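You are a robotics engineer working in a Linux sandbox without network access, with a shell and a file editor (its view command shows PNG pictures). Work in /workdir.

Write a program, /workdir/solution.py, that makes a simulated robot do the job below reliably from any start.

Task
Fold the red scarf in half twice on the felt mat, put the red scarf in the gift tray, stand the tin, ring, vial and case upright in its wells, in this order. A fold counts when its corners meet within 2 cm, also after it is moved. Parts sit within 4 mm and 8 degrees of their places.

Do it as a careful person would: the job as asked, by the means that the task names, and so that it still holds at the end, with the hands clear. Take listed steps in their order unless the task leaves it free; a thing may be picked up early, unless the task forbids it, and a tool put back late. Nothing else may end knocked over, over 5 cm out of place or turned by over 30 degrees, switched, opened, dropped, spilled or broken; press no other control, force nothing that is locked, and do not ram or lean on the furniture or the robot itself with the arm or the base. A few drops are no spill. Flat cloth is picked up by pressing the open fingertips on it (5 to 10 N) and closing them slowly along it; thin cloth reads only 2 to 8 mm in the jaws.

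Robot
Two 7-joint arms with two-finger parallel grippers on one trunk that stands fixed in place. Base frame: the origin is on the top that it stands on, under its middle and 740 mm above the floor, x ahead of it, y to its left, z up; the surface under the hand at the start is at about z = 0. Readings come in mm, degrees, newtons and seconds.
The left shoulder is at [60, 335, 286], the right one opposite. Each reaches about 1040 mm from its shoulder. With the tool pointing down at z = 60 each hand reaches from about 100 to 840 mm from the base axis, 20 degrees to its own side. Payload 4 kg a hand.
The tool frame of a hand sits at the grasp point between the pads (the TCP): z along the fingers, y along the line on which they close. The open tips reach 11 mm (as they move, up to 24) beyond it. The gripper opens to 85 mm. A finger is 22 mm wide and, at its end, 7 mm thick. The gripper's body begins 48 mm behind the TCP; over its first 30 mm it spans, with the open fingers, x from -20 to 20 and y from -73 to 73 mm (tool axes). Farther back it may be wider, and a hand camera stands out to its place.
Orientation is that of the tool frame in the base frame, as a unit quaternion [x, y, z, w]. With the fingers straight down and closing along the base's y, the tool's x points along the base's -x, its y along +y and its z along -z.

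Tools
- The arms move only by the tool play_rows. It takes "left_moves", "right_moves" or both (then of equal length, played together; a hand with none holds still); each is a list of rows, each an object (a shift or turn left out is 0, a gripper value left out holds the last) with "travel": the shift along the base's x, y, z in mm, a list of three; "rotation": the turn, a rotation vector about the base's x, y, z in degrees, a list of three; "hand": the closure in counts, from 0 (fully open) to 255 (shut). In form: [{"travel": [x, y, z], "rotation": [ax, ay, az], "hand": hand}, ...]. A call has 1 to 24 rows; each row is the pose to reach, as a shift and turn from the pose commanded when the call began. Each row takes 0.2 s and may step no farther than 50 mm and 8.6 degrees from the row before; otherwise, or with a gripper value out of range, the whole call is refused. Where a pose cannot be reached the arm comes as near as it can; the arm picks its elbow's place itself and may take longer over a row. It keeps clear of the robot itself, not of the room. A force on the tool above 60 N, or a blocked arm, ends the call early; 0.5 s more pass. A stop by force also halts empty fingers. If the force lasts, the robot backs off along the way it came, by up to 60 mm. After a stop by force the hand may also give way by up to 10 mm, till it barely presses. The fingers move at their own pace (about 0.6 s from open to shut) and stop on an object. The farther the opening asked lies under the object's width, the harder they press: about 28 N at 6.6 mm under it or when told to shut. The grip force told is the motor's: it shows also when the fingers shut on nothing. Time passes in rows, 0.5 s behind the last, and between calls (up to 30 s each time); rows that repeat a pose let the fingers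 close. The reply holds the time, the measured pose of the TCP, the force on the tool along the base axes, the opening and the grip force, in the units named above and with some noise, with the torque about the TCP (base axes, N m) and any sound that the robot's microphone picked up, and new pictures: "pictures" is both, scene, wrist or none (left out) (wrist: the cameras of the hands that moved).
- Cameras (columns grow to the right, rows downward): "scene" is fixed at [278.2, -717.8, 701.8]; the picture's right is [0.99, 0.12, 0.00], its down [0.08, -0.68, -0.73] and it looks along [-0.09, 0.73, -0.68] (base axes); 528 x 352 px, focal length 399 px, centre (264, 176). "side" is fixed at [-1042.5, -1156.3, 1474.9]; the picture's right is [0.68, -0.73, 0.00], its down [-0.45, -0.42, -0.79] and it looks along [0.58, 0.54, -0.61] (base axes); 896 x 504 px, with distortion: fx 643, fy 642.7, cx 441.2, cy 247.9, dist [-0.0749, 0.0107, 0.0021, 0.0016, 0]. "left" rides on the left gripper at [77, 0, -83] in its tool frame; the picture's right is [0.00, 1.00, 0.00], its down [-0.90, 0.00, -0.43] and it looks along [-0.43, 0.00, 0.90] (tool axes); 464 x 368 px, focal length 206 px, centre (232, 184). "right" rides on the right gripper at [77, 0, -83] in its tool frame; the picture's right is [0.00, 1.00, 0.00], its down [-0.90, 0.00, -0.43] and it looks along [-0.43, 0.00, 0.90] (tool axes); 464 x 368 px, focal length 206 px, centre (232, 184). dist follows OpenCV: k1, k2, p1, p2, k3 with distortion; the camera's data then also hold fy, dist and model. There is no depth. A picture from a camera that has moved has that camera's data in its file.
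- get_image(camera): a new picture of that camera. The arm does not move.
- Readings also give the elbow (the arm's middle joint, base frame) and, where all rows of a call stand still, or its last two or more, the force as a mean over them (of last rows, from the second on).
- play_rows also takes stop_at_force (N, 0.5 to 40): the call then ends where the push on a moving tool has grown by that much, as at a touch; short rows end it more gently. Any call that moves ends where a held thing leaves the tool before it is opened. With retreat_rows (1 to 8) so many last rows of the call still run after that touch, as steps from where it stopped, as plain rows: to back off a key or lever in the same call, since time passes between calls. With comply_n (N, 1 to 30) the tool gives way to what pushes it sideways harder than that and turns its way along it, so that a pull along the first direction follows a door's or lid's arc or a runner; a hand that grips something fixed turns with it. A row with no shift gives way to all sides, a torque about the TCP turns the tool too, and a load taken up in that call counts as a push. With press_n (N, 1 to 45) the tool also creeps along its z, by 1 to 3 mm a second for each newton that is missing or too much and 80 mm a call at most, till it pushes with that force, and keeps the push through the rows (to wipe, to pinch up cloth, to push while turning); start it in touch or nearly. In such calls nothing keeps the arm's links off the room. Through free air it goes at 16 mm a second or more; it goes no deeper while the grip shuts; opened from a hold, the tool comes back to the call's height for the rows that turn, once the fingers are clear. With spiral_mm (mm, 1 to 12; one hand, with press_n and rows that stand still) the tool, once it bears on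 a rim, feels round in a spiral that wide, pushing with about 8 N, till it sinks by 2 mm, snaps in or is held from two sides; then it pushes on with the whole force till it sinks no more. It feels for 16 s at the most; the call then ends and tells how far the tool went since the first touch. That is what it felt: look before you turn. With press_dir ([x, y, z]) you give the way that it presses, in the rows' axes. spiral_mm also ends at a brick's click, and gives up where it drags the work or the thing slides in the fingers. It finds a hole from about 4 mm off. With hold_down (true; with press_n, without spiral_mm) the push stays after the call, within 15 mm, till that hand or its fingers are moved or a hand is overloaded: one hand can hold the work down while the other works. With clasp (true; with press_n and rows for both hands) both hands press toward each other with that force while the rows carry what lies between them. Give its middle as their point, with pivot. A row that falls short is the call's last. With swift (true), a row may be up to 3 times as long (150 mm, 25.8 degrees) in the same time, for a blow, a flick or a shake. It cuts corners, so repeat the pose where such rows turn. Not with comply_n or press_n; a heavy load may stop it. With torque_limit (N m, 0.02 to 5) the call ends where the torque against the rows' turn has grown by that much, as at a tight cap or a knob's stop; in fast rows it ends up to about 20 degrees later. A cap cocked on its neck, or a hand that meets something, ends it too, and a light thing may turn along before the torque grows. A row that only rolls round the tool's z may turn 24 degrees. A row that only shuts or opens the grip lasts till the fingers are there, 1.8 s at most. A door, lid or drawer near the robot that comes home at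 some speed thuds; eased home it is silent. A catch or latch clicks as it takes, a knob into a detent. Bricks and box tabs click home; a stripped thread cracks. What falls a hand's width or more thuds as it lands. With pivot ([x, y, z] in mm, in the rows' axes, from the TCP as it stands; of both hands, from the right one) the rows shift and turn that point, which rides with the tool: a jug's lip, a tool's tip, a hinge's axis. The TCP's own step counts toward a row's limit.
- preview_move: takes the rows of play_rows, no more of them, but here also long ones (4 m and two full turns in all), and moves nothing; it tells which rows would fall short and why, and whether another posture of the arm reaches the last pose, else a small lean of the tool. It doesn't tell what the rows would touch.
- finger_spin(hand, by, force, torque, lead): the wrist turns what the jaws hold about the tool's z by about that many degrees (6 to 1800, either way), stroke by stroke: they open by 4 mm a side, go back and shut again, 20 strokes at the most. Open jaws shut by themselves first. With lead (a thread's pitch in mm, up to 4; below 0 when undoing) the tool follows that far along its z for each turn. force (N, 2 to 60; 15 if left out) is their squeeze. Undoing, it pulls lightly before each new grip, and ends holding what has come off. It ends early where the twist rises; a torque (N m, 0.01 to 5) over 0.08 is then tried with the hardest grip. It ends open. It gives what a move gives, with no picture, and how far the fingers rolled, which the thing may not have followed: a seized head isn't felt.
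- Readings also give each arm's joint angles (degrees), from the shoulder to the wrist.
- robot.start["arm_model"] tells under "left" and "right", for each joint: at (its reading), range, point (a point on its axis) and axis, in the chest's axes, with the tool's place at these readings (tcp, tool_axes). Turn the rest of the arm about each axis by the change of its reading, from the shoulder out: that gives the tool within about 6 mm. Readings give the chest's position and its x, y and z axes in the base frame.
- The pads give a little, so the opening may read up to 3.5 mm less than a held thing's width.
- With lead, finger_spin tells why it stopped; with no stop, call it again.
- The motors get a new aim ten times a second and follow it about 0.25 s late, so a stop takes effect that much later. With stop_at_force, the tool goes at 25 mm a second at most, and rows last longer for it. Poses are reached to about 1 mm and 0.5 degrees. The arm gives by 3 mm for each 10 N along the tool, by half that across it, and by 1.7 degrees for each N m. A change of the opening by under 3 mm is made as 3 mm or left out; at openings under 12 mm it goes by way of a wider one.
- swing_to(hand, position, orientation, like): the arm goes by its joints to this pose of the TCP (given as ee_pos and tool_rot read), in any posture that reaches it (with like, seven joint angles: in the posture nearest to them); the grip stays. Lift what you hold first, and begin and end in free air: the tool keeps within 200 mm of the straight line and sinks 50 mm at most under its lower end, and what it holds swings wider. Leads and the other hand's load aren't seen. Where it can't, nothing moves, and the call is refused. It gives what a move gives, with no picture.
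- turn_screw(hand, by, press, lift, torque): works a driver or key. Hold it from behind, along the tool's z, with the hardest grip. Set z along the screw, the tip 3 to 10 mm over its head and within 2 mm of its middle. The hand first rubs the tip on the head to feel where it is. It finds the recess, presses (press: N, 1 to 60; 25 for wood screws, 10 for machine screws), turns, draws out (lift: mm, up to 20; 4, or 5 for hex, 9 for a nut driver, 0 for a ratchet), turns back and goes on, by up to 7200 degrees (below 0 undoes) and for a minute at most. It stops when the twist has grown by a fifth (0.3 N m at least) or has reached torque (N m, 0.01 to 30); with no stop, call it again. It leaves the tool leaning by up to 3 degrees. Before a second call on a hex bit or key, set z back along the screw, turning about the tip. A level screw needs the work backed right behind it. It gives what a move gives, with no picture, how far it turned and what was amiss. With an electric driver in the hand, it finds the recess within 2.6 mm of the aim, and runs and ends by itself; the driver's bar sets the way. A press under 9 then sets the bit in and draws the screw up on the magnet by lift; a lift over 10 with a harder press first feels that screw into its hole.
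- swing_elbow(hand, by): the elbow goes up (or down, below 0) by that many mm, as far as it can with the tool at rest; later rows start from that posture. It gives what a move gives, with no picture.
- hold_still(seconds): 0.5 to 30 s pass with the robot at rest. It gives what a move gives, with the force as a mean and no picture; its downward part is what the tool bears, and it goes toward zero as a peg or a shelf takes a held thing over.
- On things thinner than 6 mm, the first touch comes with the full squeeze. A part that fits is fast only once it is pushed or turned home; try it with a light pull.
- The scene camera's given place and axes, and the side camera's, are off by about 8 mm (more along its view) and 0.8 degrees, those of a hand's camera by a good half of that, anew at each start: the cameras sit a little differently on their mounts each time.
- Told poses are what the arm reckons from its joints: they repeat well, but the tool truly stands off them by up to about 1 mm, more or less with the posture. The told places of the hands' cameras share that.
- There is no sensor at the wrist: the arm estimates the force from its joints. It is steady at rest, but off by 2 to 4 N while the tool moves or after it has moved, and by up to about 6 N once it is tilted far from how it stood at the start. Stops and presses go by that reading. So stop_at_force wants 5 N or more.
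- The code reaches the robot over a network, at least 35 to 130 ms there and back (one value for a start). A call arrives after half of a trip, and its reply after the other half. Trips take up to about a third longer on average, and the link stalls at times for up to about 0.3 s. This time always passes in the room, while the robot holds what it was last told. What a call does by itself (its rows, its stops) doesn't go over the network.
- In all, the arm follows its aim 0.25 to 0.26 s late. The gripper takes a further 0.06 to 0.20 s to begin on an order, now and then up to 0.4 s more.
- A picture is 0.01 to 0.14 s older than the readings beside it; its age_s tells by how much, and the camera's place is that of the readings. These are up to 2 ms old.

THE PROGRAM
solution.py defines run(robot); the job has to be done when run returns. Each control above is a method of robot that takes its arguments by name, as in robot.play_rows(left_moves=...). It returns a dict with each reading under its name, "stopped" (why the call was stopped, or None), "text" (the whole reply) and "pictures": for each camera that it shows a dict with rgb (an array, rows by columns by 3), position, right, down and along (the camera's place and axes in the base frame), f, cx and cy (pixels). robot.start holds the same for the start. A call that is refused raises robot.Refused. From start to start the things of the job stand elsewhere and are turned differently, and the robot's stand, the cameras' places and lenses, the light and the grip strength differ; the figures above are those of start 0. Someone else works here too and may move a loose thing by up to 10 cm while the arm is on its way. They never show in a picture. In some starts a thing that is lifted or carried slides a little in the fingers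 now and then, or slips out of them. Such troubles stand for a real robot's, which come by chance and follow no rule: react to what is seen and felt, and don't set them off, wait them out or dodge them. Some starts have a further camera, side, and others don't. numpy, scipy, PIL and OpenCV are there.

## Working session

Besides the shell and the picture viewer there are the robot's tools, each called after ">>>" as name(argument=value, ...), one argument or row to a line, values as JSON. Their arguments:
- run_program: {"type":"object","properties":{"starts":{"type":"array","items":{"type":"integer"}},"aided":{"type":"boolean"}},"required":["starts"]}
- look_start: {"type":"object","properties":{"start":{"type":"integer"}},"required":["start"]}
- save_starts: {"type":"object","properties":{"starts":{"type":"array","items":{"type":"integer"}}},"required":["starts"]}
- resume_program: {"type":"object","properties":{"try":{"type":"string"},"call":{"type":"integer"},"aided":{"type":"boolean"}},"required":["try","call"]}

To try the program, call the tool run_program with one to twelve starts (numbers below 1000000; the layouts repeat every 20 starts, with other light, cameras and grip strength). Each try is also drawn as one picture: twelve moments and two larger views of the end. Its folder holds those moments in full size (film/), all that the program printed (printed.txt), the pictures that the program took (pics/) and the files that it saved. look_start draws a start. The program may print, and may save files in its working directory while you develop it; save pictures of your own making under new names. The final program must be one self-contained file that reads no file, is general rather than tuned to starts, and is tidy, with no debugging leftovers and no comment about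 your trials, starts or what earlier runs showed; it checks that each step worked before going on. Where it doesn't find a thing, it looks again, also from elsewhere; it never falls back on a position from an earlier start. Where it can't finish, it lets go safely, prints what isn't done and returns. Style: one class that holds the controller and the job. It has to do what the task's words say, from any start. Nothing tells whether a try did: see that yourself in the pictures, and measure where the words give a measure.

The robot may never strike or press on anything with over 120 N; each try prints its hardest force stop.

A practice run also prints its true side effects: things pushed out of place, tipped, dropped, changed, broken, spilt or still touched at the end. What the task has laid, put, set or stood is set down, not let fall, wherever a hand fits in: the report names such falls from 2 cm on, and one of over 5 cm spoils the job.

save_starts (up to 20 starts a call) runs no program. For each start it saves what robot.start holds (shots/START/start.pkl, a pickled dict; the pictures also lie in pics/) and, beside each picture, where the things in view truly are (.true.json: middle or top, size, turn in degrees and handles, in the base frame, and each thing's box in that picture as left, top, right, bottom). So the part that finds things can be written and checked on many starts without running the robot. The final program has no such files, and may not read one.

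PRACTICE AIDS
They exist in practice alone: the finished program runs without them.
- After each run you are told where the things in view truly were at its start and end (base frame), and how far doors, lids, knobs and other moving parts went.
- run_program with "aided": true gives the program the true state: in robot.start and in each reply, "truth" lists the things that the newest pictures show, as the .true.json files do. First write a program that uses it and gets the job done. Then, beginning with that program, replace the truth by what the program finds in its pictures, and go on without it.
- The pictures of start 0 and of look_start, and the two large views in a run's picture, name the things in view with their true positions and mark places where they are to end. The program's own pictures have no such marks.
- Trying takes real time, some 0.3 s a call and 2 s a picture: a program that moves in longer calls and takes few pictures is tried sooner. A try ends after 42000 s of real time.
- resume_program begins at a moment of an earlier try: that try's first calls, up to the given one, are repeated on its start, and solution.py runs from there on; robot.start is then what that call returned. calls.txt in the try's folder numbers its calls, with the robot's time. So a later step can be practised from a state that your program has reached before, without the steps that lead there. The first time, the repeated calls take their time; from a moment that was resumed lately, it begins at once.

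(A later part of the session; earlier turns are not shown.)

View /workdir/runs/002_start14/film.png

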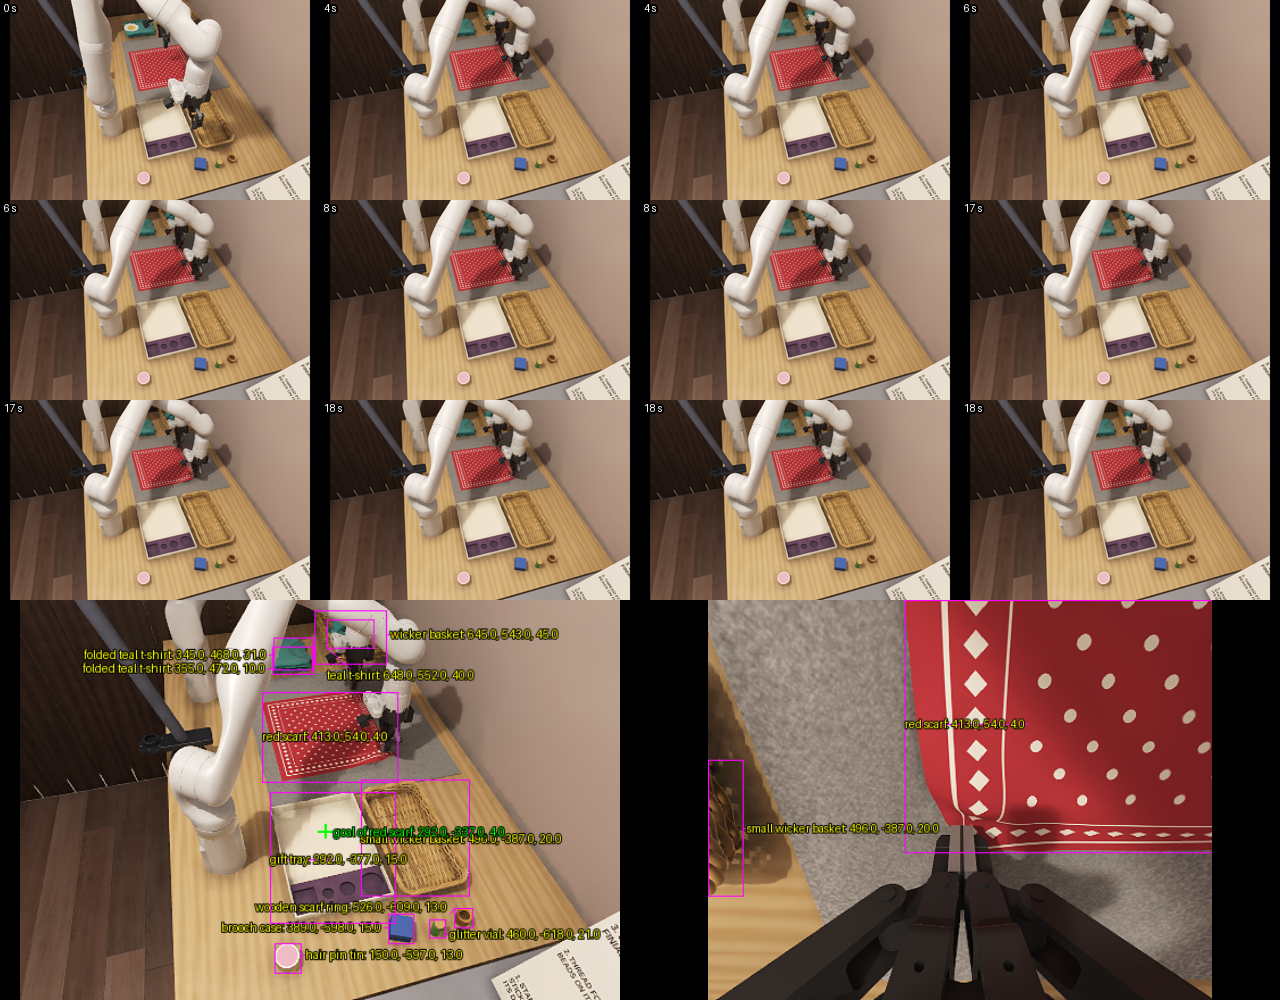

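```bash
cd /workdir; cat > sheet.py <<'E'
import sys
from PIL import Image, ImageDraw
# usage: sheet.py out cols scale files...
out,cols,sc=sys.argv[1],int(sys.argv[2]),float(sys.argv[3]); fs=sys.argv[4:]
ims=[Image.open(f).convert('RGB') for f in fs]
ims=[i.resize((int(i.width*sc),int(i.height*sc)),Image.LANCZOS) for i in ims]
w=max(i.width for i in ims);h=max(i.height for i in ims)
W=Image.new('RGB',(w*cols,h*((len(ims)+cols-1)//cols)))
for k,(i,f) in enumerate(zip(ims,fs)):
    ImageDraw.Draw(i).text((3,3),f.split('/')[-1],fill=(255,255,0))
    W.paste(i,(w*(k%cols),h*(k//cols)))
W.save(out)
E
P=runs/002_start14/pics; python3 sheet.py pics/a.png 3 1 $P/00{4,5,6}_left.png $P/00{4,5,6}_right.png
```

```text
(no output)
```

View /workdir/pics/a.png

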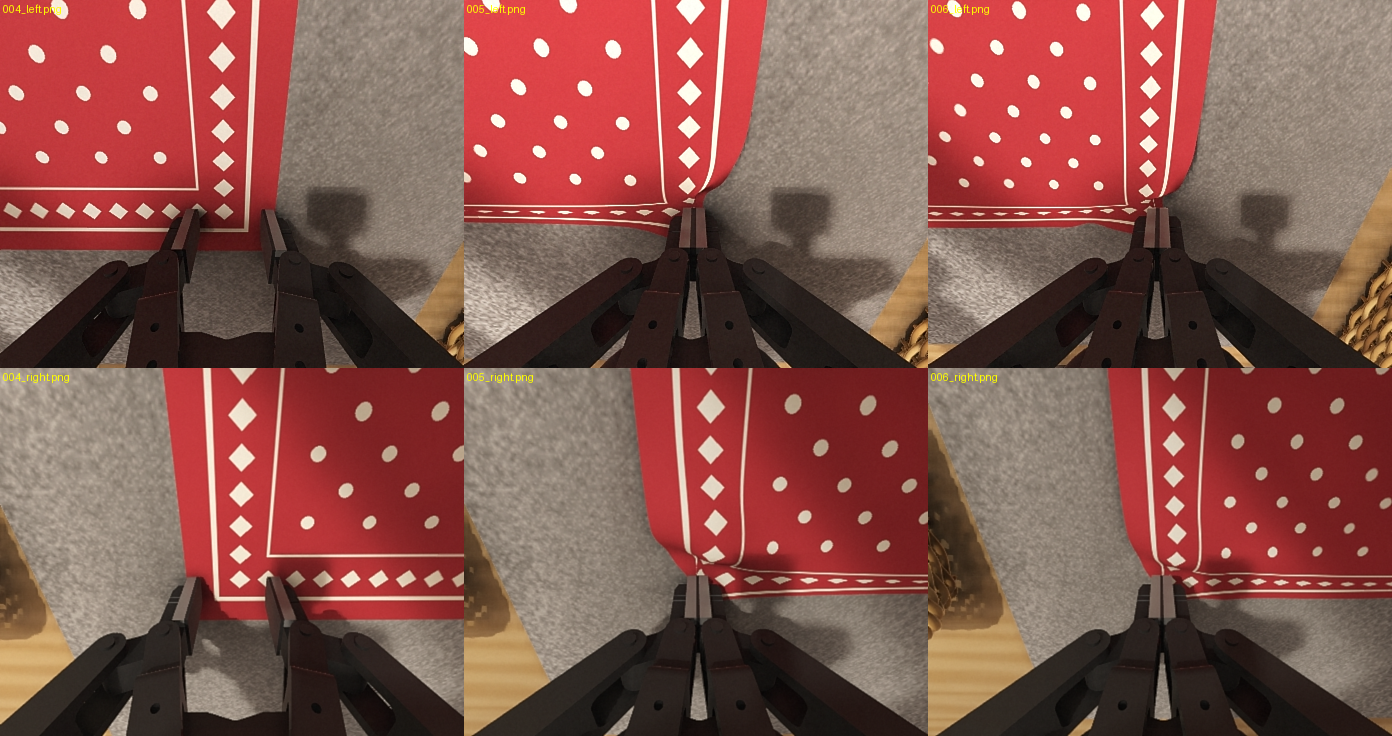

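```bash
mkdir -p /workdir/dev; cd /workdir; cat > dev/lib.py <<'E'
import time, numpy as np
from scipy.spatial.transform import Rotation as R
H=('left','right')
DOWN=R.from_quat([0,1,0,0])
def rot(yaw=0,tilt=(0,0,0)):
    return R.from_rotvec(np.radians(tilt))*R.from_euler('z',yaw,degrees=True)*DOWN
def cnt(w): return int(round(np.clip(255*(1-w/85.),0,255)))
class Bot:
    def __init__(s,robot):
        s.r=robot; s.o=robot.start; s.n=0
    def pos(s,h): return np.array(s.o[h+'_ee_pos'],float)
    def ori(s,h): return R.from_quat(s.o[h+'_tool_rot'])
    def call(s,name,tag='',**k):
        t=time.time(); o=getattr(s.r,name)(**k); s.n+=1
        if 'left_ee_pos' in o: s.o=o
        print(f"[{s.n} {name} {tag}] real {time.time()-t:.0f}s t={o.get('clock')}", '' if not o['stopped'] else 'STOP '+str(o['stopped']))
        if 'left_ee_pos' in o:
            for h in H:
                if h+'_moves' in k or k.get('hand')==h: print('    ',h[0],o[h+'_ee_pos'],'F',o[h+'_contact_force'],'w',o[h+'_width'],'g',o[h+'_grip_force'],'q',[round(x) for x in o[h+'_joint angles']])
        else: print(o['text'])
        for x in o.get('truth',[]) or []:
            if x['name']=='red scarf': print('     scarf',[[round(v) for v in c] for c in x['own_corners']],'top',x['top_z'],'open',x['lies_open'])
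        return o
    def path(s,paths,grip=None,tag='',**k):
        """paths: hand -> list of (pos, rot or None)"""
        n=len(next(iter(paths.values())))
        for a in range(0,n,24):
            kw={}
            for h,pp in paths.items():
                p0,r0=s.pos(h),s.ori(h); rows=[]
                for p,r in pp[a:a+24]:
                    row={'travel':(np.array(p)-p0).tolist()}
                    if r is not None: row['rotation']=np.degrees((r*r0.inv()).as_rotvec()).tolist()
                    if grip is not None: row['hand']=grip[h] if isinstance(grip,dict) else grip
                    rows.append(row)
                kw[h+'_moves']=rows
            kk=dict(k)
            if a+24<n: kk.pop('pictures',None)
            o=s.call('play_rows',tag,**kw,**kk)
            if o['stopped']: break
        return o
    def go(s,tg,grip=None,step=45,tag='',**k):
        tg={h:(v if isinstance(v,tuple) else (v,None)) for h,v in tg.items()}
        n=1
        for h,(p,r) in tg.items():
            n=max(n,int(np.ceil(np.linalg.norm(np.array(p)-s.pos(h))/step)))
            if r is not None: n=max(n,int(np.ceil(np.degrees((r*s.ori(h).inv()).magnitude())/8)))
        paths={}
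        for h,(p,r) in tg.items():
            p0,r0=s.pos(h),s.ori(h)
            paths[h]=[(p0+(np.array(p)-p0)*(i+1)/n, None if r is None else R.from_rotvec((r*r0.inv()).as_rotvec()*(i+1)/n)*r0) for i in range(n)]
        return s.path(paths,grip,tag,**k)
    def up(s,hands,d,**k): return s.go({h:s.pos(h)+np.array(d) for h in hands},**k)
    def rows(s,rows,tag='',**k):
        return s.call('play_rows',tag,**{h+'_moves':v for h,v in rows.items()},**k)
E
cat > solution.py <<'E'
import sys; sys.path.insert(0,'/workdir/dev')
from lib import *
def run(robot):
    b=Bot(robot)
    c=[x for x in robot.start['truth'] if x['name']=='red scarf'][0]['centre']
    y=c[1]
    def test(pl,pr,wl,wr,steps,f=7):
        b.go({'left':(pl+[70],rot()),'right':(pr+[70],rot())},grip={'left':cnt(wl),'right':cnt(wr)},tag='over')
        z=lambda w: 3+24-13*(w/85)**2+3
        b.go({'left':pl+[z(wl)],'right':pr+[z(wr)]},tag='down')
        b.rows({h:[{}]*4 for h in H},press_n=f,tag='press')
        rows={h:[{'hand':cnt(w+(14-w)*(i+1)/steps)} for i in range(steps)]+[{'hand':255}] for h,w in(('left',wl),('right',wr))}
        b.rows(rows,press_n=f,tag='close',pictures='wrist')
        b.up(H,[0,0,70],step=20,tag='lift',pictures='wrist')
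        b.go({'left':pl+[35],'right':pr+[35]},tag='lower')
        b.rows({h:[{'hand':cnt(50)}] for h in H},tag='open')
        b.up(H,[0,0,70],tag='up',pictures='wrist')
    if y==53:
        test([555,y+130],[555,y-140],80,60,0)
        test([250,y+135],[250,y-150],65,45,0)
    else:
        test([505,y+130],[505,y-140],80,60,3)
        test([200,y+135],[300,y-150],65,45,3)
E
```

```text
(no output)
```

>>> run_program(
  starts=[14,19],
  aided=true,
)

```text
start 14: the program ran to its end; ended at 33 s after 16 calls; force stops 0; side effects: none; picture: runs/003_start14/film.png
truly, at the start (base frame, mm): red scarf middle [400.0, 53.0, 3.0], its own corners [[220.0, 233.0, 3.0], [220.0, -127.0, 3.0], [580.0, -127.0, 3.0], [580.0, 233.0, 3.0]], 100% lying open; felt mat top [460.0, 73.0, 3.0], turned 90.0 degrees; gift tray top [292.0, -337.0, 4.0], turned 90.0 degrees; hair pin tin middle [150.0, -597.0, 13.0], turned -50.0 degrees; wooden scarf ring middle [526.0, -609.0, 13.0], turned 136.0 degrees; glitter vial middle [460.0, -618.0, 21.0], turned 139.0 degrees; brooch case middle [389.0, -598.0, 15.0], turned -114.0 degrees; gift tray middle [292.0, -377.0, 15.0], turned -90.0 degrees; small wicker basket middle [496.0, -387.0, 20.0], turned -90.0 degrees; bare hair stick middle [232.0, -746.0, 22.0], turned -90.0 degrees; bare hair stick middle [232.0, -784.0, 22.0], turned -90.0 degrees; stick rest middle [210.0, -785.0, 11.0], turned -90.0 degrees; bare hair stick middle [232.0, -822.0, 22.0], turned -90.0 degrees
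truly, at the end (base frame, mm): red scarf middle [388.0, 63.0, 6.0], its own corners [[236.0, 211.0, 3.0], [243.0, -87.0, 8.0], [539.0, -93.0, 3.0], [545.0, 189.0, 3.0]], 74% lying open; felt mat top [460.0, 73.0, 3.0], turned 90.0 degrees; gift tray top [292.0, -337.0, 4.0], turned 90.0 degrees; hair pin tin middle [150.0, -597.0, 13.0], turned -50.0 degrees; wooden scarf ring middle [526.0, -609.0, 13.0], turned 136.0 degrees; glitter vial middle [460.0, -618.0, 21.0], turned 139.0 degrees; brooch case middle [389.0, -598.0, 15.0], turned -114.0 degrees; folded teal t-shirt middle [345.0, 468.0, 31.0], turned -89.0 degrees; folded teal t-shirt middle [355.0, 472.0, 10.0], turned -91.0 degrees; gift tray middle [292.0, -377.0, 15.0], turned -90.0 degrees; small wicker basket middle [496.0, -387.0, 20.0], turned -90.0 degrees
     r [250.0, -97.0, 70.5] F [1.3, 1.1, 0.7] w 44.9 g 0.1 q [98, 40, 69, 134, -57, 46, -168]
     scarf [[250, 242, 3], [249, -119, 3], [588, -82, 3], [576, 199, 3]] top 15.0 open 0.88
[10 play_rows down] real 11s t=21.8 
     l [250.5, 187.4, 22.3] F [-1.2, -2.7, 2.0] w 65.3 g 0.1 q [33, 32, -5, 145, 33, 4, 111]
     r [250.1, -96.0, 27.1] F [0.9, 1.8, 0.6] w 44.9 g 0.1 q [92, 46, 60, 135, -69, 42, -159]
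     scarf [[250, 242, 3], [249, -119, 3], [588, -82, 3], [576, 199, 3]] top 15.0 open 0.88
[11 play_rows press] real 8s t=23.1 
     l [250.7, 187.1, 21.2] F [-0.4, -2.7, 5.9] w 65.5 g 0.9 q [33, 32, -4, 145, 33, 4, 111]
     r [250.4, -95.9, 25.6] F [0.0, 0.8, 6.5] w 45.1 g 0.7 q [91, 46, 59, 136, -70, 41, -158]
     scarf [[250, 242, 3], [249, -119, 3], [588, -82, 3], [576, 199, 3]] top 15.0 open 0.88
[12 play_rows close] real 46s t=28.7 
     l [251.9, 185.9, 27.6] F [0.4, -3.2, 6.9] w 1.9 g 4.6 q [32, 30, -6, 145, 32, 6, 111]
     r [250.6, -94.2, 28.0] F [0.1, 3.0, 7.6] w 0.0 g 1.1 q [92, 46, 60, 135, -69, 42, -159]
     scarf [[243, 203, 8], [251, -94, 3], [546, -92, 3], [543, 189, 3]] top 29.0 open 0.73
[13 play_rows lift] real 7s t=29.6 STOP stopped in row 2 (right hand): the held thing left the tool; the commanded pose is now the measured one
     l [250.9, 187.1, 57.5] F [-1.0, -0.7, 0.4] w 1.9 g 4.7 q [23, 24, -18, 143, 29, 15, 114]
     r [250.5, -96.4, 57.4] F [1.7, 0.0, 0.0] w 0.0 g 0.0 q [95, 42, 65, 134, -60, 44, -166]
     scarf [[242, 198, 19], [243, -86, 8], [539, -93, 3], [545, 189, 3]] top 46.0 open 0.73
[14 play_rows lower] real 5s t=30.4 
     l [250.0, 188.0, 34.7] F [-0.3, -1.3, 1.9] w 1.9 g 5.0 q [29, 29, -9, 145, 33, 8, 110]
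     r [250.1, -97.4, 34.1] F [1.8, 2.1, 1.0] w 0.0 g 0.1 q [92, 44, 61, 135, -66, 42, -161]
     scarf [[238, 199, 3], [243, -87, 8], [539, -93, 3], [545, 189, 3]] top 24.0 open 0.73
[15 play_rows open] real 6s t=31.6 
     l [249.9, 187.9, 35.3] F [-0.5, -0.7, 1.2] w 50.4 g 0.0 q [29, 29, -10, 145, 33, 8, 110]
     r [250.2, -97.4, 34.4] F [1.7, 2.1, 0.6] w 49.7 g 0.1 q [92, 44, 61, 135, -66, 42, -161]
     scarf [[236, 211, 3], [243, -87, 8], [539, -93, 3], [545, 189, 3]] top 22.0 open 0.74
[16 play_rows up] real 3s t=32.6 
     l [249.7, 188.4, 105.2] F [-0.2, -1.2, 1.1] w 50.4 g 0.1 q [11, 16, -30, 140, 17, 28, 125]
     r [250.2, -97.2, 105.0] F [1.9, 0.8, -0.1] w 49.7 g 0.0 q [104, 39, 79, 131, -51, 53, -172]
     scarf [[236, 211, 3], [243, -87, 8], [539, -93, 3], [545, 189, 3]] top 22.0 open 0.74

start 19: the program ran to its end; ended at 36 s after 16 calls; force stops 0; side effects: none; picture: runs/003_start19/film.png
truly, at the start (base frame, mm): red scarf middle [350.0, 3.0, 3.0], its own corners [[170.0, 183.0, 3.0], [170.0, -177.0, 3.0], [530.0, -177.0, 3.0], [530.0, 183.0, 3.0]], 100% lying open; felt mat top [410.0, 23.0, 3.0], turned 90.0 degrees; gift tray top [242.0, -387.0, 4.0], turned 90.0 degrees; hair pin tin middle [191.0, -636.0, 13.0], turned 131.0 degrees; wooden scarf ring middle [418.0, -670.0, 13.0], turned 155.0 degrees; glitter vial middle [38.0, -625.0, 21.0], turned -22.0 degrees; brooch case middle [319.0, -651.0, 15.0], turned -34.0 degrees; bare hair stick middle [182.0, -796.0, 22.0], turned -90.0 degrees; bare hair stick middle [182.0, -834.0, 22.0], turned -90.0 degrees; bare hair stick middle [182.0, -872.0, 22.0], turned -90.0 degrees; stick rest middle [160.0, -835.0, 11.0], turned -90.0 degrees; pearl bead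 middle [210.0, -980.0, 11.0], turned -90.0 degrees; pearl bead middle [160.0, -980.0, 11.0], turned -90.0 degrees; spacer bead middle [110.0, -980.0, 8.0], turned -90.0 degrees; bead tray middle [160.0, -1080.0, 5.0], turned -90.0 degrees; gift tray middle [242.0, -427.0, 15.0], turned -90.0 degrees
truly, at the end (base frame, mm): red scarf middle [382.0, -29.0, 7.0], its own corners [[210.0, 149.0, 3.0], [236.0, -206.0, 3.0], [521.0, -172.0, 3.0], [508.0, 117.0, 6.0]], 77% lying open; felt mat top [410.0, 23.0, 3.0], turned 90.0 degrees; gift tray top [242.0, -387.0, 4.0], turned 90.0 degrees; hair pin tin middle [191.0, -636.0, 13.0], turned 131.0 degrees; wooden scarf ring middle [418.0, -670.0, 13.0], turned 155.0 degrees; glitter vial middle [38.0, -625.0, 21.0], turned -22.0 degrees; brooch case middle [319.0, -651.0, 15.0], turned -34.0 degrees; folded teal t-shirt middle [295.0, 418.0, 31.0], turned -89.0 degrees; folded teal t-shirt middle [305.0, 422.0, 10.0], turned -91.0 degrees; gift tray middle [242.0, -427.0, 15.0], turned -90.0 degrees; small wicker basket middle [489.0, -452.0, 20.0], turned -83.0 degrees
 69.7] F [2.0, -1.1, -0.4] w 65.5 g 0.0 q [44, 21, -12, 142, 13, 18, 112]
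     r [301.4, -147.2, 69.3] F [3.2, -0.3, 1.0] w 45.3 g 0.1 q [78, 34, 56, 133, -50, 38, -163]
     scarf [[231, 193, 3], [215, -167, 3], [535, -139, 3], [525, 142, 3]] top 31.0 open 0.82
[10 play_rows down] real 4s t=20.6 
     l [199.7, 137.8, 22.0] F [0.3, -1.4, 0.3] w 65.5 g 0.0 q [51, 31, -3, 145, 18, 4, 108]
     r [300.2, -147.9, 27.0] F [0.7, -0.3, 0.6] w 45.3 g 0.0 q [70, 40, 47, 135, -62, 31, -153]
     scarf [[231, 193, 3], [215, -167, 3], [535, -139, 3], [525, 142, 3]] top 30.0 open 0.82
[11 play_rows press] real 8s t=21.9 
     l [199.9, 137.8, 20.4] F [-1.3, -0.9, 7.2] w 66.0 g 0.8 q [52, 32, -2, 145, 19, 3, 108]
     r [300.0, -147.1, 25.6] F [-1.0, -0.7, 4.0] w 45.3 g 0.4 q [70, 40, 46, 135, -63, 31, -152]
     scarf [[231, 193, 3], [215, -167, 3], [535, -139, 3], [525, 142, 3]] top 31.0 open 0.82
[12 play_rows close] real 48s t=29.9 
     l [199.1, 137.7, 26.9] F [-0.2, 0.2, 7.6] w 0.0 g 32.4 q [48, 31, -7, 145, 38, 6, 88]
     r [300.9, -145.6, 28.1] F [-0.3, 0.8, 7.1] w 1.6 g 39.9 q [70, 39, 46, 135, -62, 32, -152]
     scarf [[220, 170, 3], [238, -185, 3], [536, -146, 3], [519, 134, 5]] top 27.0 open 0.78
[13 play_rows lift] real 17s t=32.1 
     l [199.0, 138.0, 95.1] F [0.5, -1.5, -0.1] w 0.0 g 32.7 q [27, 18, -33, 140, 22, 26, 102]
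     r [299.0, -147.2, 94.6] F [2.1, -1.7, -0.3] w 1.6 g 39.4 q [84, 33, 66, 132, -47, 44, -164]
     scarf [[210, 149, 3], [237, -183, 61], [520, -170, 3], [508, 117, 6]] top 85.0 open 0.74
[14 play_rows lower] real 9s t=33.2 
     l [200.3, 137.7, 35.2] F [-0.3, -1.0, -0.5] w 0.0 g 32.4 q [43, 29, -13, 144, 39, 10, 87]
     r [300.4, -148.2, 35.3] F [0.9, 0.8, 0.8] w 1.6 g 39.9 q [74, 40, 53, 135, -62, 36, -151]
     scarf [[210, 149, 3], [249, -194, 3], [521, -171, 3], [508, 117, 6]] top 35.0 open 0.75
[15 play_rows open] real 9s t=34.5 
     l [200.1, 137.8, 35.0] F [-0.3, -1.0, -0.4] w 50.4 g 0.0 q [44, 29, -13, 144, 39, 9, 87]
     r [300.3, -147.7, 34.8] F [1.5, 0.1, 1.6] w 50.4 g 0.2 q [74, 41, 53, 134, -63, 36, -151]
     scarf [[210, 149, 3], [236, -206, 3], [521, -172, 3], [508, 117, 6]] top 32.0 open 0.77
[16 play_rows up] real 3s t=35.5 
     l [200.0, 137.8, 105.5] F [0.6, -1.3, -1.4] w 50.4 g 0.0 q [24, 17, -35, 139, 20, 29, 104]
     r [300.3, -147.0, 104.5] F [1.1, -0.2, -0.5] w 50.4 g 0.0 q [87, 34, 71, 131, -46, 47, -164]
     scarf [[210, 149, 3], [236, -206, 3], [521, -172, 3], [508, 117, 6]] top 32.0 open 0.77
```

```bash
cd /workdir; ls runs; for d in runs/00[3-9]*; do echo $d; cat $d/printed.txt; done
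```

```text
002_start14
003_start14
003_start19
runs/003_start14
[1 play_rows over] real 6s t=3.8 
     l [554.9, 183.0, 69.9] F [-2.3, -1.2, 1.0] w 80.4 g 0.0 q [15, 43, -2, 90, 2, 47, 162]
     r [554.4, -88.1, 71.1] F [0.8, -0.4, 0.3] w 60.5 g 0.2 q [53, 55, 52, 84, -46, 64, -173]
     scarf [[220, 233, 3], [220, -127, 3], [580, -127, 3], [580, 233, 3]] top 3.0 open 1.0
[2 play_rows down] real 3s t=4.7 
     l [555.0, 182.9, 18.6] F [0.5, -1.9, 1.2] w 80.4 g 0.0 q [13, 48, -6, 91, 7, 41, 158]
     r [555.7, -87.5, 23.3] F [1.4, -0.2, 0.8] w 60.5 g 0.2 q [52, 59, 49, 85, -49, 59, -171]
     scarf [[220, 233, 3], [220, -127, 3], [580, -127, 3], [580, 233, 3]] top 3.0 open 1.0
[3 play_rows press] real 9s t=6.1 
     l [555.1, 182.5, 16.1] F [-2.6, -1.8, 6.7] w 81.1 g 1.6 q [13, 49, -6, 91, 7, 40, 158]
     r [555.3, -87.2, 22.9] F [-0.7, -0.7, 7.7] w 61.2 g 1.3 q [52, 59, 49, 85, -49, 59, -171]
     scarf [[220, 233, 3], [220, -127, 3], [579, -127, 3], [580, 233, 3]] top 3.0 open 1.0
[4 play_rows close] real 51s t=11.7 
     l [556.9, 181.8, 27.6] F [-0.5, -3.0, 7.9] w 0.0 g 2.2 q [12, 47, -7, 91, 7, 41, 158]
     r [556.6, -86.7, 28.4] F [1.7, 0.0, 7.2] w 0.7 g 0.9 q [52, 59, 49, 85, -49, 59, -171]
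     scarf [[251, 242, 3], [247, -118, 3], [580, -92, 3], [572, 196, 3]] top 18.0 open 0.87
[5 play_rows lift] real 8s t=12.7 STOP stopped in row 3 (left hand): the held thing left the tool; the commanded pose is now the measured one
     l [554.5, 183.4, 63.1] F [1.3, -2.5, -0.1] w 0.0 g 0.0 q [12, 44, -8, 90, 7, 46, 158]
     r [554.7, -87.6, 65.0] F [0.2, -0.5, -0.1] w 0.5 g 0.1 q [53, 55, 51, 84, -46, 63, -173]
     scarf [[250, 242, 3], [249, -119, 3], [588, -82, 3], [576, 199, 3]] top 15.0 open 0.88
[6 play_rows lower] real 6s t=14.2 
     l [554.7, 183.4, 34.8] F [-1.2, -1.6, 1.0] w 0.0 g 0.1 q [12, 47, -7, 91, 8, 43, 158]
     r [555.2, -85.9, 35.2] F [0.3, 0.6, 0.1] w 0.5 g 0.0 q [52, 58, 49, 84, -48, 60, -172]
     scarf [[250, 242, 3], [249, -119, 3], [588, -82, 3], [576, 199, 3]] top 15.0 open 0.88
[7 play_rows open] real 4s t=15.4 
     l [554.8, 183.4, 34.8] F [-1.0, -1.5, 1.1] w 49.9 g 0.0 q [12, 47, -7, 91, 8, 43, 158]
     r [555.2, -85.9, 35.0] F [0.4, 0.5, 0.2] w 49.7 g 0.1 q [52, 58, 49, 84, -48, 60, -172]
     scarf [[250, 242, 3], [249, -119, 3], [588, -82, 3], [576, 199, 3]] top 15.0 open 0.88
[8 play_rows up] real 4s t=17.1 
     l [555.1, 182.8, 104.9] F [-0.8, -1.6, 0.6] w 49.9 g 0.0 q [11, 40, -9, 88, 8, 52, 158]
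     r [555.1, -86.4, 103.7] F [0.6, -0.7, -0.1] w 49.7 g 0.0 q [53, 52, 53, 82, -43, 67, -175]
     scarf [[250, 242, 3], [249, -119, 3], [588, -82, 3], [576, 199, 3]] top 15.0 open 0.88
[9 play_rows over] real 3s t=19.3 
     l [249.5, 188.4, 70.3] F [0.1, -2.7, 1.6] w 65.3 g 0.1 q [31, 20, -7, 143, 8, 17, 135]
     r [250.0, -97.0, 70.5] F [1.3, 1.1, 0.7] w 44.9 g 0.1 q [98, 40, 69, 134, -57, 46, -168]
     scarf [[250, 242, 3], [249, -119, 3], [588, -82, 3], [576, 199, 3]] top 15.0 open 0.88
[10 play_rows down] real 11s t=21.8 
     l [250.5, 187.4, 22.3] F [-1.2, -2.7, 2.0] w 65.3 g 0.1 q [33, 32, -5, 145, 33, 4, 111]
     r [250.1, -96.0, 27.1] F [0.9, 1.8, 0.6] w 44.9 g 0.1 q [92, 46, 60, 135, -69, 42, -159]
     scarf [[250, 242, 3], [249, -119, 3], [588, -82, 3], [576, 199, 3]] top 15.0 open 0.88
[11 play_rows press] real 8s t=23.1 
     l [250.7, 187.1, 21.2] F [-0.4, -2.7, 5.9] w 65.5 g 0.9 q [33, 32, -4, 145, 33, 4, 111]
     r [250.4, -95.9, 25.6] F [0.0, 0.8, 6.5] w 45.1 g 0.7 q [91, 46, 59, 136, -70, 41, -158]
     scarf [[250, 242, 3], [249, -119, 3], [588, -82, 3], [576, 199, 3]] top 15.0 open 0.88
[12 play_rows close] real 46s t=28.7 
     l [251.9, 185.9, 27.6] F [0.4, -3.2, 6.9] w 1.9 g 4.6 q [32, 30, -6, 145, 32, 6, 111]
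     r [250.6, -94.2, 28.0] F [0.1, 3.0, 7.6] w 0.0 g 1.1 q [92, 46, 60, 135, -69, 42, -159]
     scarf [[243, 203, 8], [251, -94, 3], [546, -92, 3], [543, 189, 3]] top 29.0 open 0.73
[13 play_rows lift] real 7s t=29.6 STOP stopped in row 2 (right hand): the held thing left the tool; the commanded pose is now the measured one
     l [250.9, 187.1, 57.5] F [-1.0, -0.7, 0.4] w 1.9 g 4.7 q [23, 24, -18, 143, 29, 15, 114]
     r [250.5, -96.4, 57.4] F [1.7, 0.0, 0.0] w 0.0 g 0.0 q [95, 42, 65, 134, -60, 44, -166]
     scarf [[242, 198, 19], [243, -86, 8], [539, -93, 3], [545, 189, 3]] top 46.0 open 0.73
[14 play_rows lower] real 5s t=30.4 
     l [250.0, 188.0, 34.7] F [-0.3, -1.3, 1.9] w 1.9 g 5.0 q [29, 29, -9, 145, 33, 8, 110]
     r [250.1, -97.4, 34.1] F [1.8, 2.1, 1.0] w 0.0 g 0.1 q [92, 44, 61, 135, -66, 42, -161]
     scarf [[238, 199, 3], [243, -87, 8], [539, -93, 3], [545, 189, 3]] top 24.0 open 0.73
[15 play_rows open] real 6s t=31.6 
     l [249.9, 187.9, 35.3] F [-0.5, -0.7, 1.2] w 50.4 g 0.0 q [29, 29, -10, 145, 33, 8, 110]
     r [250.2, -97.4, 34.4] F [1.7, 2.1, 0.6] w 49.7 g 0.1 q [92, 44, 61, 135, -66, 42, -161]
     scarf [[236, 211, 3], [243, -87, 8], [539, -93, 3], [545, 189, 3]] top 22.0 open 0.74
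[16 play_rows up] real 3s t=32.6 
     l [249.7, 188.4, 105.2] F [-0.2, -1.2, 1.1] w 50.4 g 0.1 q [11, 16, -30, 140, 17, 28, 125]
     r [250.2, -97.2, 105.0] F [1.9, 0.8, -0.1] w 49.7 g 0.0 q [104, 39, 79, 131, -51, 53, -172]
     scarf [[236, 211, 3], [243, -87, 8], [539, -93, 3], [545, 189, 3]] top 22.0 open 0.74
runs/003_start19
[1 play_rows over] real 7s t=4.8 
     l [505.2, 132.6, 69.9] F [0.4, -2.2, 0.8] w 80.5 g 0.1 q [15, 41, -14, 96, 13, 44, 145]
     r [504.8, -137.9, 70.7] F [-0.1, -0.1, -0.1] w 60.5 g 0.1 q [52, 47, 47, 98, -41, 54, -168]
     scarf [[170, 183, 3], [170, -177, 3], [530, -177, 3], [530, 183, 3]] top 3.0 open 1.0
[2 play_rows down] real 8s t=6.5 
     l [504.8, 133.4, 19.0] F [1.7, 0.0, 0.3] w 80.5 g 0.0 q [16, 46, -11, 98, 14, 37, 145]
     r [504.5, -135.8, 23.1] F [1.6, -2.0, 0.5] w 60.5 g 0.1 q [50, 51, 43, 100, -46, 48, -165]
     scarf [[170, 183, 3], [170, -177, 3], [530, -175, 3], [530, 183, 3]] top 3.0 open 1.0
[3 play_rows press] real 10s t=7.9 
     l [505.0, 132.8, 16.4] F [-1.1, 0.5, 7.9] w 81.2 g 3.0 q [17, 46, -11, 98, 14, 37, 144]
     r [504.6, -135.8, 22.8] F [-1.0, -2.4, 8.4] w 60.7 g 1.5 q [50, 51, 43, 100, -46, 48, -165]
     scarf [[170, 183, 3], [170, -177, 3], [530, -175, 3], [530, 183, 3]] top 3.0 open 1.0
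[4 play_rows close] real 39s t=11.8 
     l [506.2, 131.3, 28.1] F [1.1, -1.1, 6.9] w 1.6 g 40.3 q [16, 45, -12, 98, 14, 38, 144]
     r [506.3, -134.9, 28.2] F [0.8, -1.1, 7.7] w 1.6 g 39.6 q [50, 51, 43, 99, -45, 49, -166]
     scarf [[205, 193, 3], [196, -167, 3], [530, -140, 3], [526, 146, 3]] top 25.0 open 0.87
[5 play_rows lift] real 13s t=13.2 
     l [504.3, 133.4, 93.3] F [0.8, -2.9, 0.0] w 1.6 g 39.6 q [14, 39, -15, 96, 12, 47, 146]
     r [504.4, -135.8, 93.4] F [-0.1, 1.6, -0.8] w 1.6 g 39.6 q [54, 46, 52, 97, -42, 58, -168]
     scarf [[227, 192, 3], [220, -168, 3], [529, -139, 65], [522, 146, 59]] top 79.0 open 0.81
[6 play_rows lower] real 8s t=14.2 
     l [505.2, 131.9, 35.0] F [-0.4, -2.6, 0.1] w 1.6 g 39.9 q [15, 45, -13, 98, 15, 39, 144]
     r [505.5, -137.0, 34.6] F [-0.3, 0.8, 0.2] w 1.6 g 39.8 q [52, 52, 47, 99, -47, 52, -164]
     scarf [[227, 192, 3], [220, -168, 3], [530, -140, 6], [523, 146, 3]] top 32.0 open 0.81
[7 play_rows open] real 12s t=15.8 
     l [505.2, 133.1, 34.7] F [0.3, -0.4, 0.0] w 50.4 g 0.2 q [15, 45, -13, 98, 15, 39, 144]
     r [505.6, -137.5, 34.9] F [0.5, 0.3, 0.1] w 49.9 g 0.0 q [52, 52, 47, 99, -47, 52, -164]
     scarf [[232, 193, 3], [216, -167, 3], [531, -128, 3], [522, 139, 4]] top 39.0 open 0.8
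[8 play_rows up] real 8s t=16.8 
     l [505.2, 133.3, 105.5] F [0.3, -1.5, -1.2] w 50.4 g 0.1 q [14, 38, -15, 95, 12, 49, 146]
     r [504.9, -136.8, 105.2] F [2.1, -1.1, -0.9] w 49.9 g 0.1 q [55, 45, 52, 97, -41, 59, -168]
     scarf [[231, 193, 3], [215, -167, 3], [535, -139, 3], [525, 142, 3]] top 30.0 open 0.82
[9 play_rows over] real 7s t=19.5 
     l [200.5, 138.0, 69.7] F [2.0, -1.1, -0.4] w 65.5 g 0.0 q [44, 21, -12, 142, 13, 18, 112]
     r [301.4, -147.2, 69.3] F [3.2, -0.3, 1.0] w 45.3 g 0.1 q [78, 34, 56, 133, -50, 38, -163]
     scarf [[231, 193, 3], [215, -167, 3], [535, -139, 3], [525, 142, 3]] top 31.0 open 0.82
[10 play_rows down] real 4s t=20.6 
     l [199.7, 137.8, 22.0] F [0.3, -1.4, 0.3] w 65.5 g 0.0 q [51, 31, -3, 145, 18, 4, 108]
     r [300.2, -147.9, 27.0] F [0.7, -0.3, 0.6] w 45.3 g 0.0 q [70, 40, 47, 135, -62, 31, -153]
     scarf [[231, 193, 3], [215, -167, 3], [535, -139, 3], [525, 142, 3]] top 30.0 open 0.82
[11 play_rows press] real 8s t=21.9 
     l [199.9, 137.8, 20.4] F [-1.3, -0.9, 7.2] w 66.0 g 0.8 q [52, 32, -2, 145, 19, 3, 108]
     r [300.0, -147.1, 25.6] F [-1.0, -0.7, 4.0] w 45.3 g 0.4 q [70, 40, 46, 135, -63, 31, -152]
     scarf [[231, 193, 3], [215, -167, 3], [535, -139, 3], [525, 142, 3]] top 31.0 open 0.82
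[12 play_rows close] real 48s t=29.9 
     l [199.1, 137.7, 26.9] F [-0.2, 0.2, 7.6] w 0.0 g 32.4 q [48, 31, -7, 145, 38, 6, 88]
     r [300.9, -145.6, 28.1] F [-0.3, 0.8, 7.1] w 1.6 g 39.9 q [70, 39, 46, 135, -62, 32, -152]
     scarf [[220, 170, 3], [238, -185, 3], [536, -146, 3], [519, 134, 5]] top 27.0 open 0.78
[13 play_rows lift] real 17s t=32.1 
     l [199.0, 138.0, 95.1] F [0.5, -1.5, -0.1] w 0.0 g 32.7 q [27, 18, -33, 140, 22, 26, 102]
     r [299.0, -147.2, 94.6] F [2.1, -1.7, -0.3] w 1.6 g 39.4 q [84, 33, 66, 132, -47, 44, -164]
     scarf [[210, 149, 3], [237, -183, 61], [520, -170, 3], [508, 117, 6]] top 85.0 open 0.74
[14 play_rows lower] real 9s t=33.2 
     l [200.3, 137.7, 35.2] F [-0.3, -1.0, -0.5] w 0.0 g 32.4 q [43, 29, -13, 144, 39, 10, 87]
     r [300.4, -148.2, 35.3] F [0.9, 0.8, 0.8] w 1.6 g 39.9 q [74, 40, 53, 135, -62, 36, -151]
     scarf [[210, 149, 3], [249, -194, 3], [521, -171, 3], [508, 117, 6]] top 35.0 open 0.75
[15 play_rows open] real 9s t=34.5 
     l [200.1, 137.8, 35.0] F [-0.3, -1.0, -0.4] w 50.4 g 0.0 q [44, 29, -13, 144, 39, 9, 87]
     r [300.3, -147.7, 34.8] F [1.5, 0.1, 1.6] w 50.4 g 0.2 q [74, 41, 53, 134, -63, 36, -151]
     scarf [[210, 149, 3], [236, -206, 3], [521, -172, 3], [508, 117, 6]] top 32.0 open 0.77
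[16 play_rows up] real 3s t=35.5 
     l [200.0, 137.8, 105.5] F [0.6, -1.3, -1.4] w 50.4 g 0.0 q [24, 17, -35, 139, 20, 29, 104]
     r [300.3, -147.0, 104.5] F [1.1, -0.2, -0.5] w 50.4 g 0.0 q [87, 34, 71, 131, -46, 47, -164]
     scarf [[210, 149, 3], [236, -206, 3], [521, -172, 3], [508, 117, 6]] top 32.0 open 0.77
```

```bash
cd /workdir; P=runs/003_start19/pics; ls $P | grep png | tr '\n' ' '; python3 sheet.py pics/a.png 3 1 $P/00{4,5,8}_left.png $P/00{4,5,8}_right.png $P/01{2,3,6}_right.png
```

```text
000_left.png 000_right.png 000_scene.png 000_side.png 005_left.png 005_right.png 007_left.png 007_right.png 010_left.png 010_right.png 015_left.png 015_right.png 017_left.png 017_right.png 020_left.png 020_right.png Traceback (most recent call last):
  File "/workdir/sheet.py", line 5, in <module>
    ims=[Image.open(f).convert('RGB') for f in fs]
         ~~~~~~~~~~^^^
    fp = builtins.open(filename, "rb")
FileNotFoundError: [Errno 2] No such file or directory: 'runs/003_start19/pics/004_left.png'
```

View /workdir/pics/a.png

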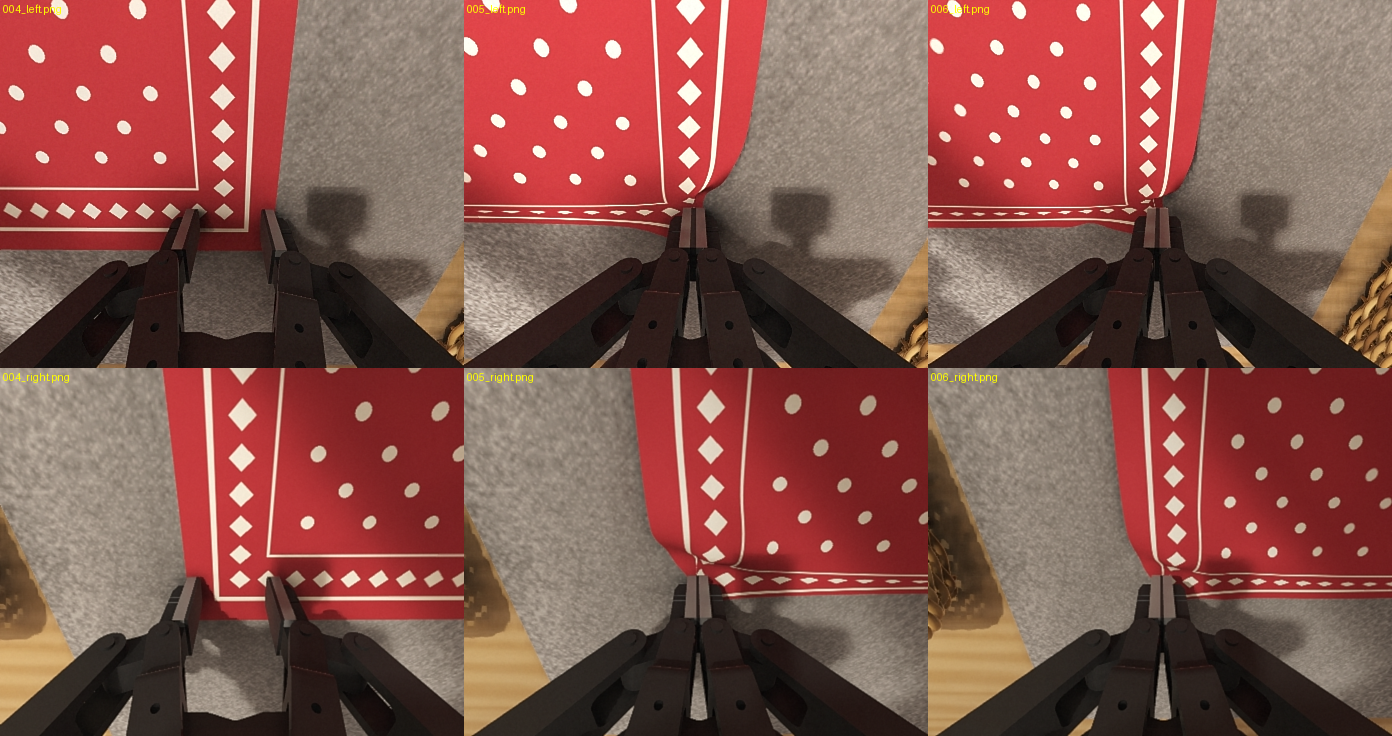

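```bash
cd /workdir; P=runs/003_start19/pics; python3 sheet.py pics/a.png 3 1 $P/0{05,07,10}_left.png $P/0{05,07,10}_right.png $P/01{5,7}_right.png $P/020_right.png; cat runs/003_start19/calls.txt | head
```

```text
1 4.8 s play_rows
2 6.5 s play_rows
3 7.9 s play_rows
4 11.8 s play_rows
5 13.2 s play_rows
6 14.2 s play_rows
7 15.8 s play_rows
8 16.8 s play_rows
9 19.5 s play_rows
10 20.6 s play_rows
```

View /workdir/pics/a.png

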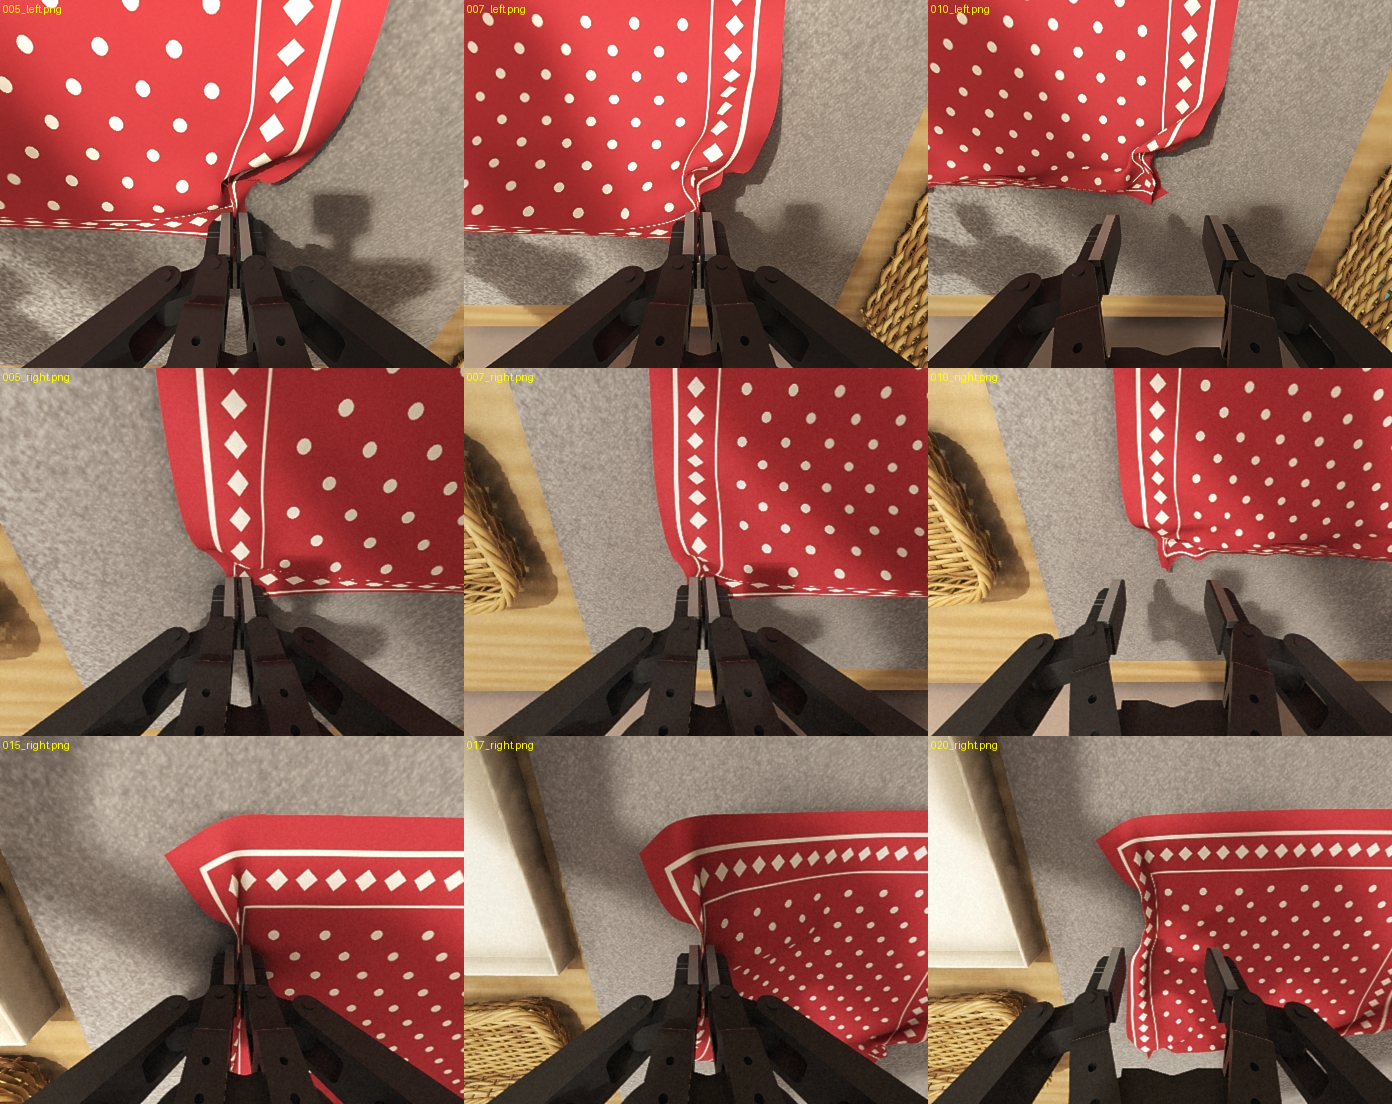

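```bash
cd /workdir; python3 - <<'E'
s=open('dev/lib.py').read()
s=s.replace("import time, numpy as np","import os, time, numpy as np\n_f=open('log.txt','w')\ndef print(*a):\n    _f.write(' '.join(str(x) for x in a)+'\\n'); _f.flush()\nSTART=int(os.getcwd().split('start')[-1].split('_')[0])")
s+='''
    def save(s,name,cam):
        import pickle; from PIL import Image
        p=s.o['pictures'][cam]; Image.fromarray(np.asarray(p['rgb'],np.uint8)).save(f'{name}_{cam}.png')
        pickle.dump({**p,'ee':s.o.get(cam+'_ee_pos'),'rot':s.o.get(cam+'_tool_rot')},open(f'{name}_{cam}.pkl','wb'))
def tipz(w): return 24-13*(w/85)**2
'''
open('dev/lib.py','w').write(s)
E
cat > solution.py <<'E'
import sys; sys.path.insert(0,'/workdir/dev')
from lib import *
V={14:('A',20),4:('A',28),11:('B',20),13:('B',28),34:('C',30),24:('D',34)}
def run(robot):
    b=Bot(robot); kind,w=V[START]
    cx,cy,_=[x for x in robot.start['truth'] if x['name']=='red scarf'][0]['centre']
    du,dv,yl,yr={'A':(12,w/2+5,0,0),'B':(w/2+5,12,90,90),'C':(w/2-3,12,90,90),'D':(10,10,135,45)}[kind]
    P={'left':np.array([cx+180-du,cy+180-dv,0]),'right':np.array([cx+180-du,cy-180+dv,0])}
    Y={'left':rot(yl),'right':rot(yr)}
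    b.go({h:(P[h]+[0,0,60],Y[h]) for h in H},grip=cnt(w),tag='over')
    b.go({h:P[h]+[0,0,tipz(w)+5] for h in H},tag='down')
    b.rows({h:[{}]*3 for h in H},press_n=7,tag='press')
    b.rows({h:[{'hand':cnt(14)},{'hand':255}] for h in H},press_n=7,tag='close',pictures='wrist')
    for h in H: b.save('1close',h)
    if min(b.o[h+'_grip_force'] for h in H)<15: b.rows({h:[{'hand':255}]*2 for h in H},tag='again')
    L=180-du
    paths={h:[(np.array([cx+L*np.cos(a),P[h][1],30+0.75*L*np.sin(a)]),None) for a in np.linspace(0,np.pi,21)[1:]] for h in H}
    o=b.path({h:v[:10] for h,v in paths.items()},tag='up',pictures='wrist')
    for h in H: b.save('2up',h)
    if o['stopped']: return
    b.path({h:v[10:] for h,v in paths.items()},tag='over',pictures='wrist')
    for h in H: b.save('3over',h)
    b.rows({h:[{'hand':cnt(w+6)}] for h in H},tag='open')
    b.up(H,[0,0,60],tag='up')
    b.go({'left':([cx-110,cy+130,170],rot(0)),'right':([cx-110,cy-130,170],rot(20))},pictures='wrist')
    for h in H: b.save('4end',h)
E
```

```text
(no output)
```

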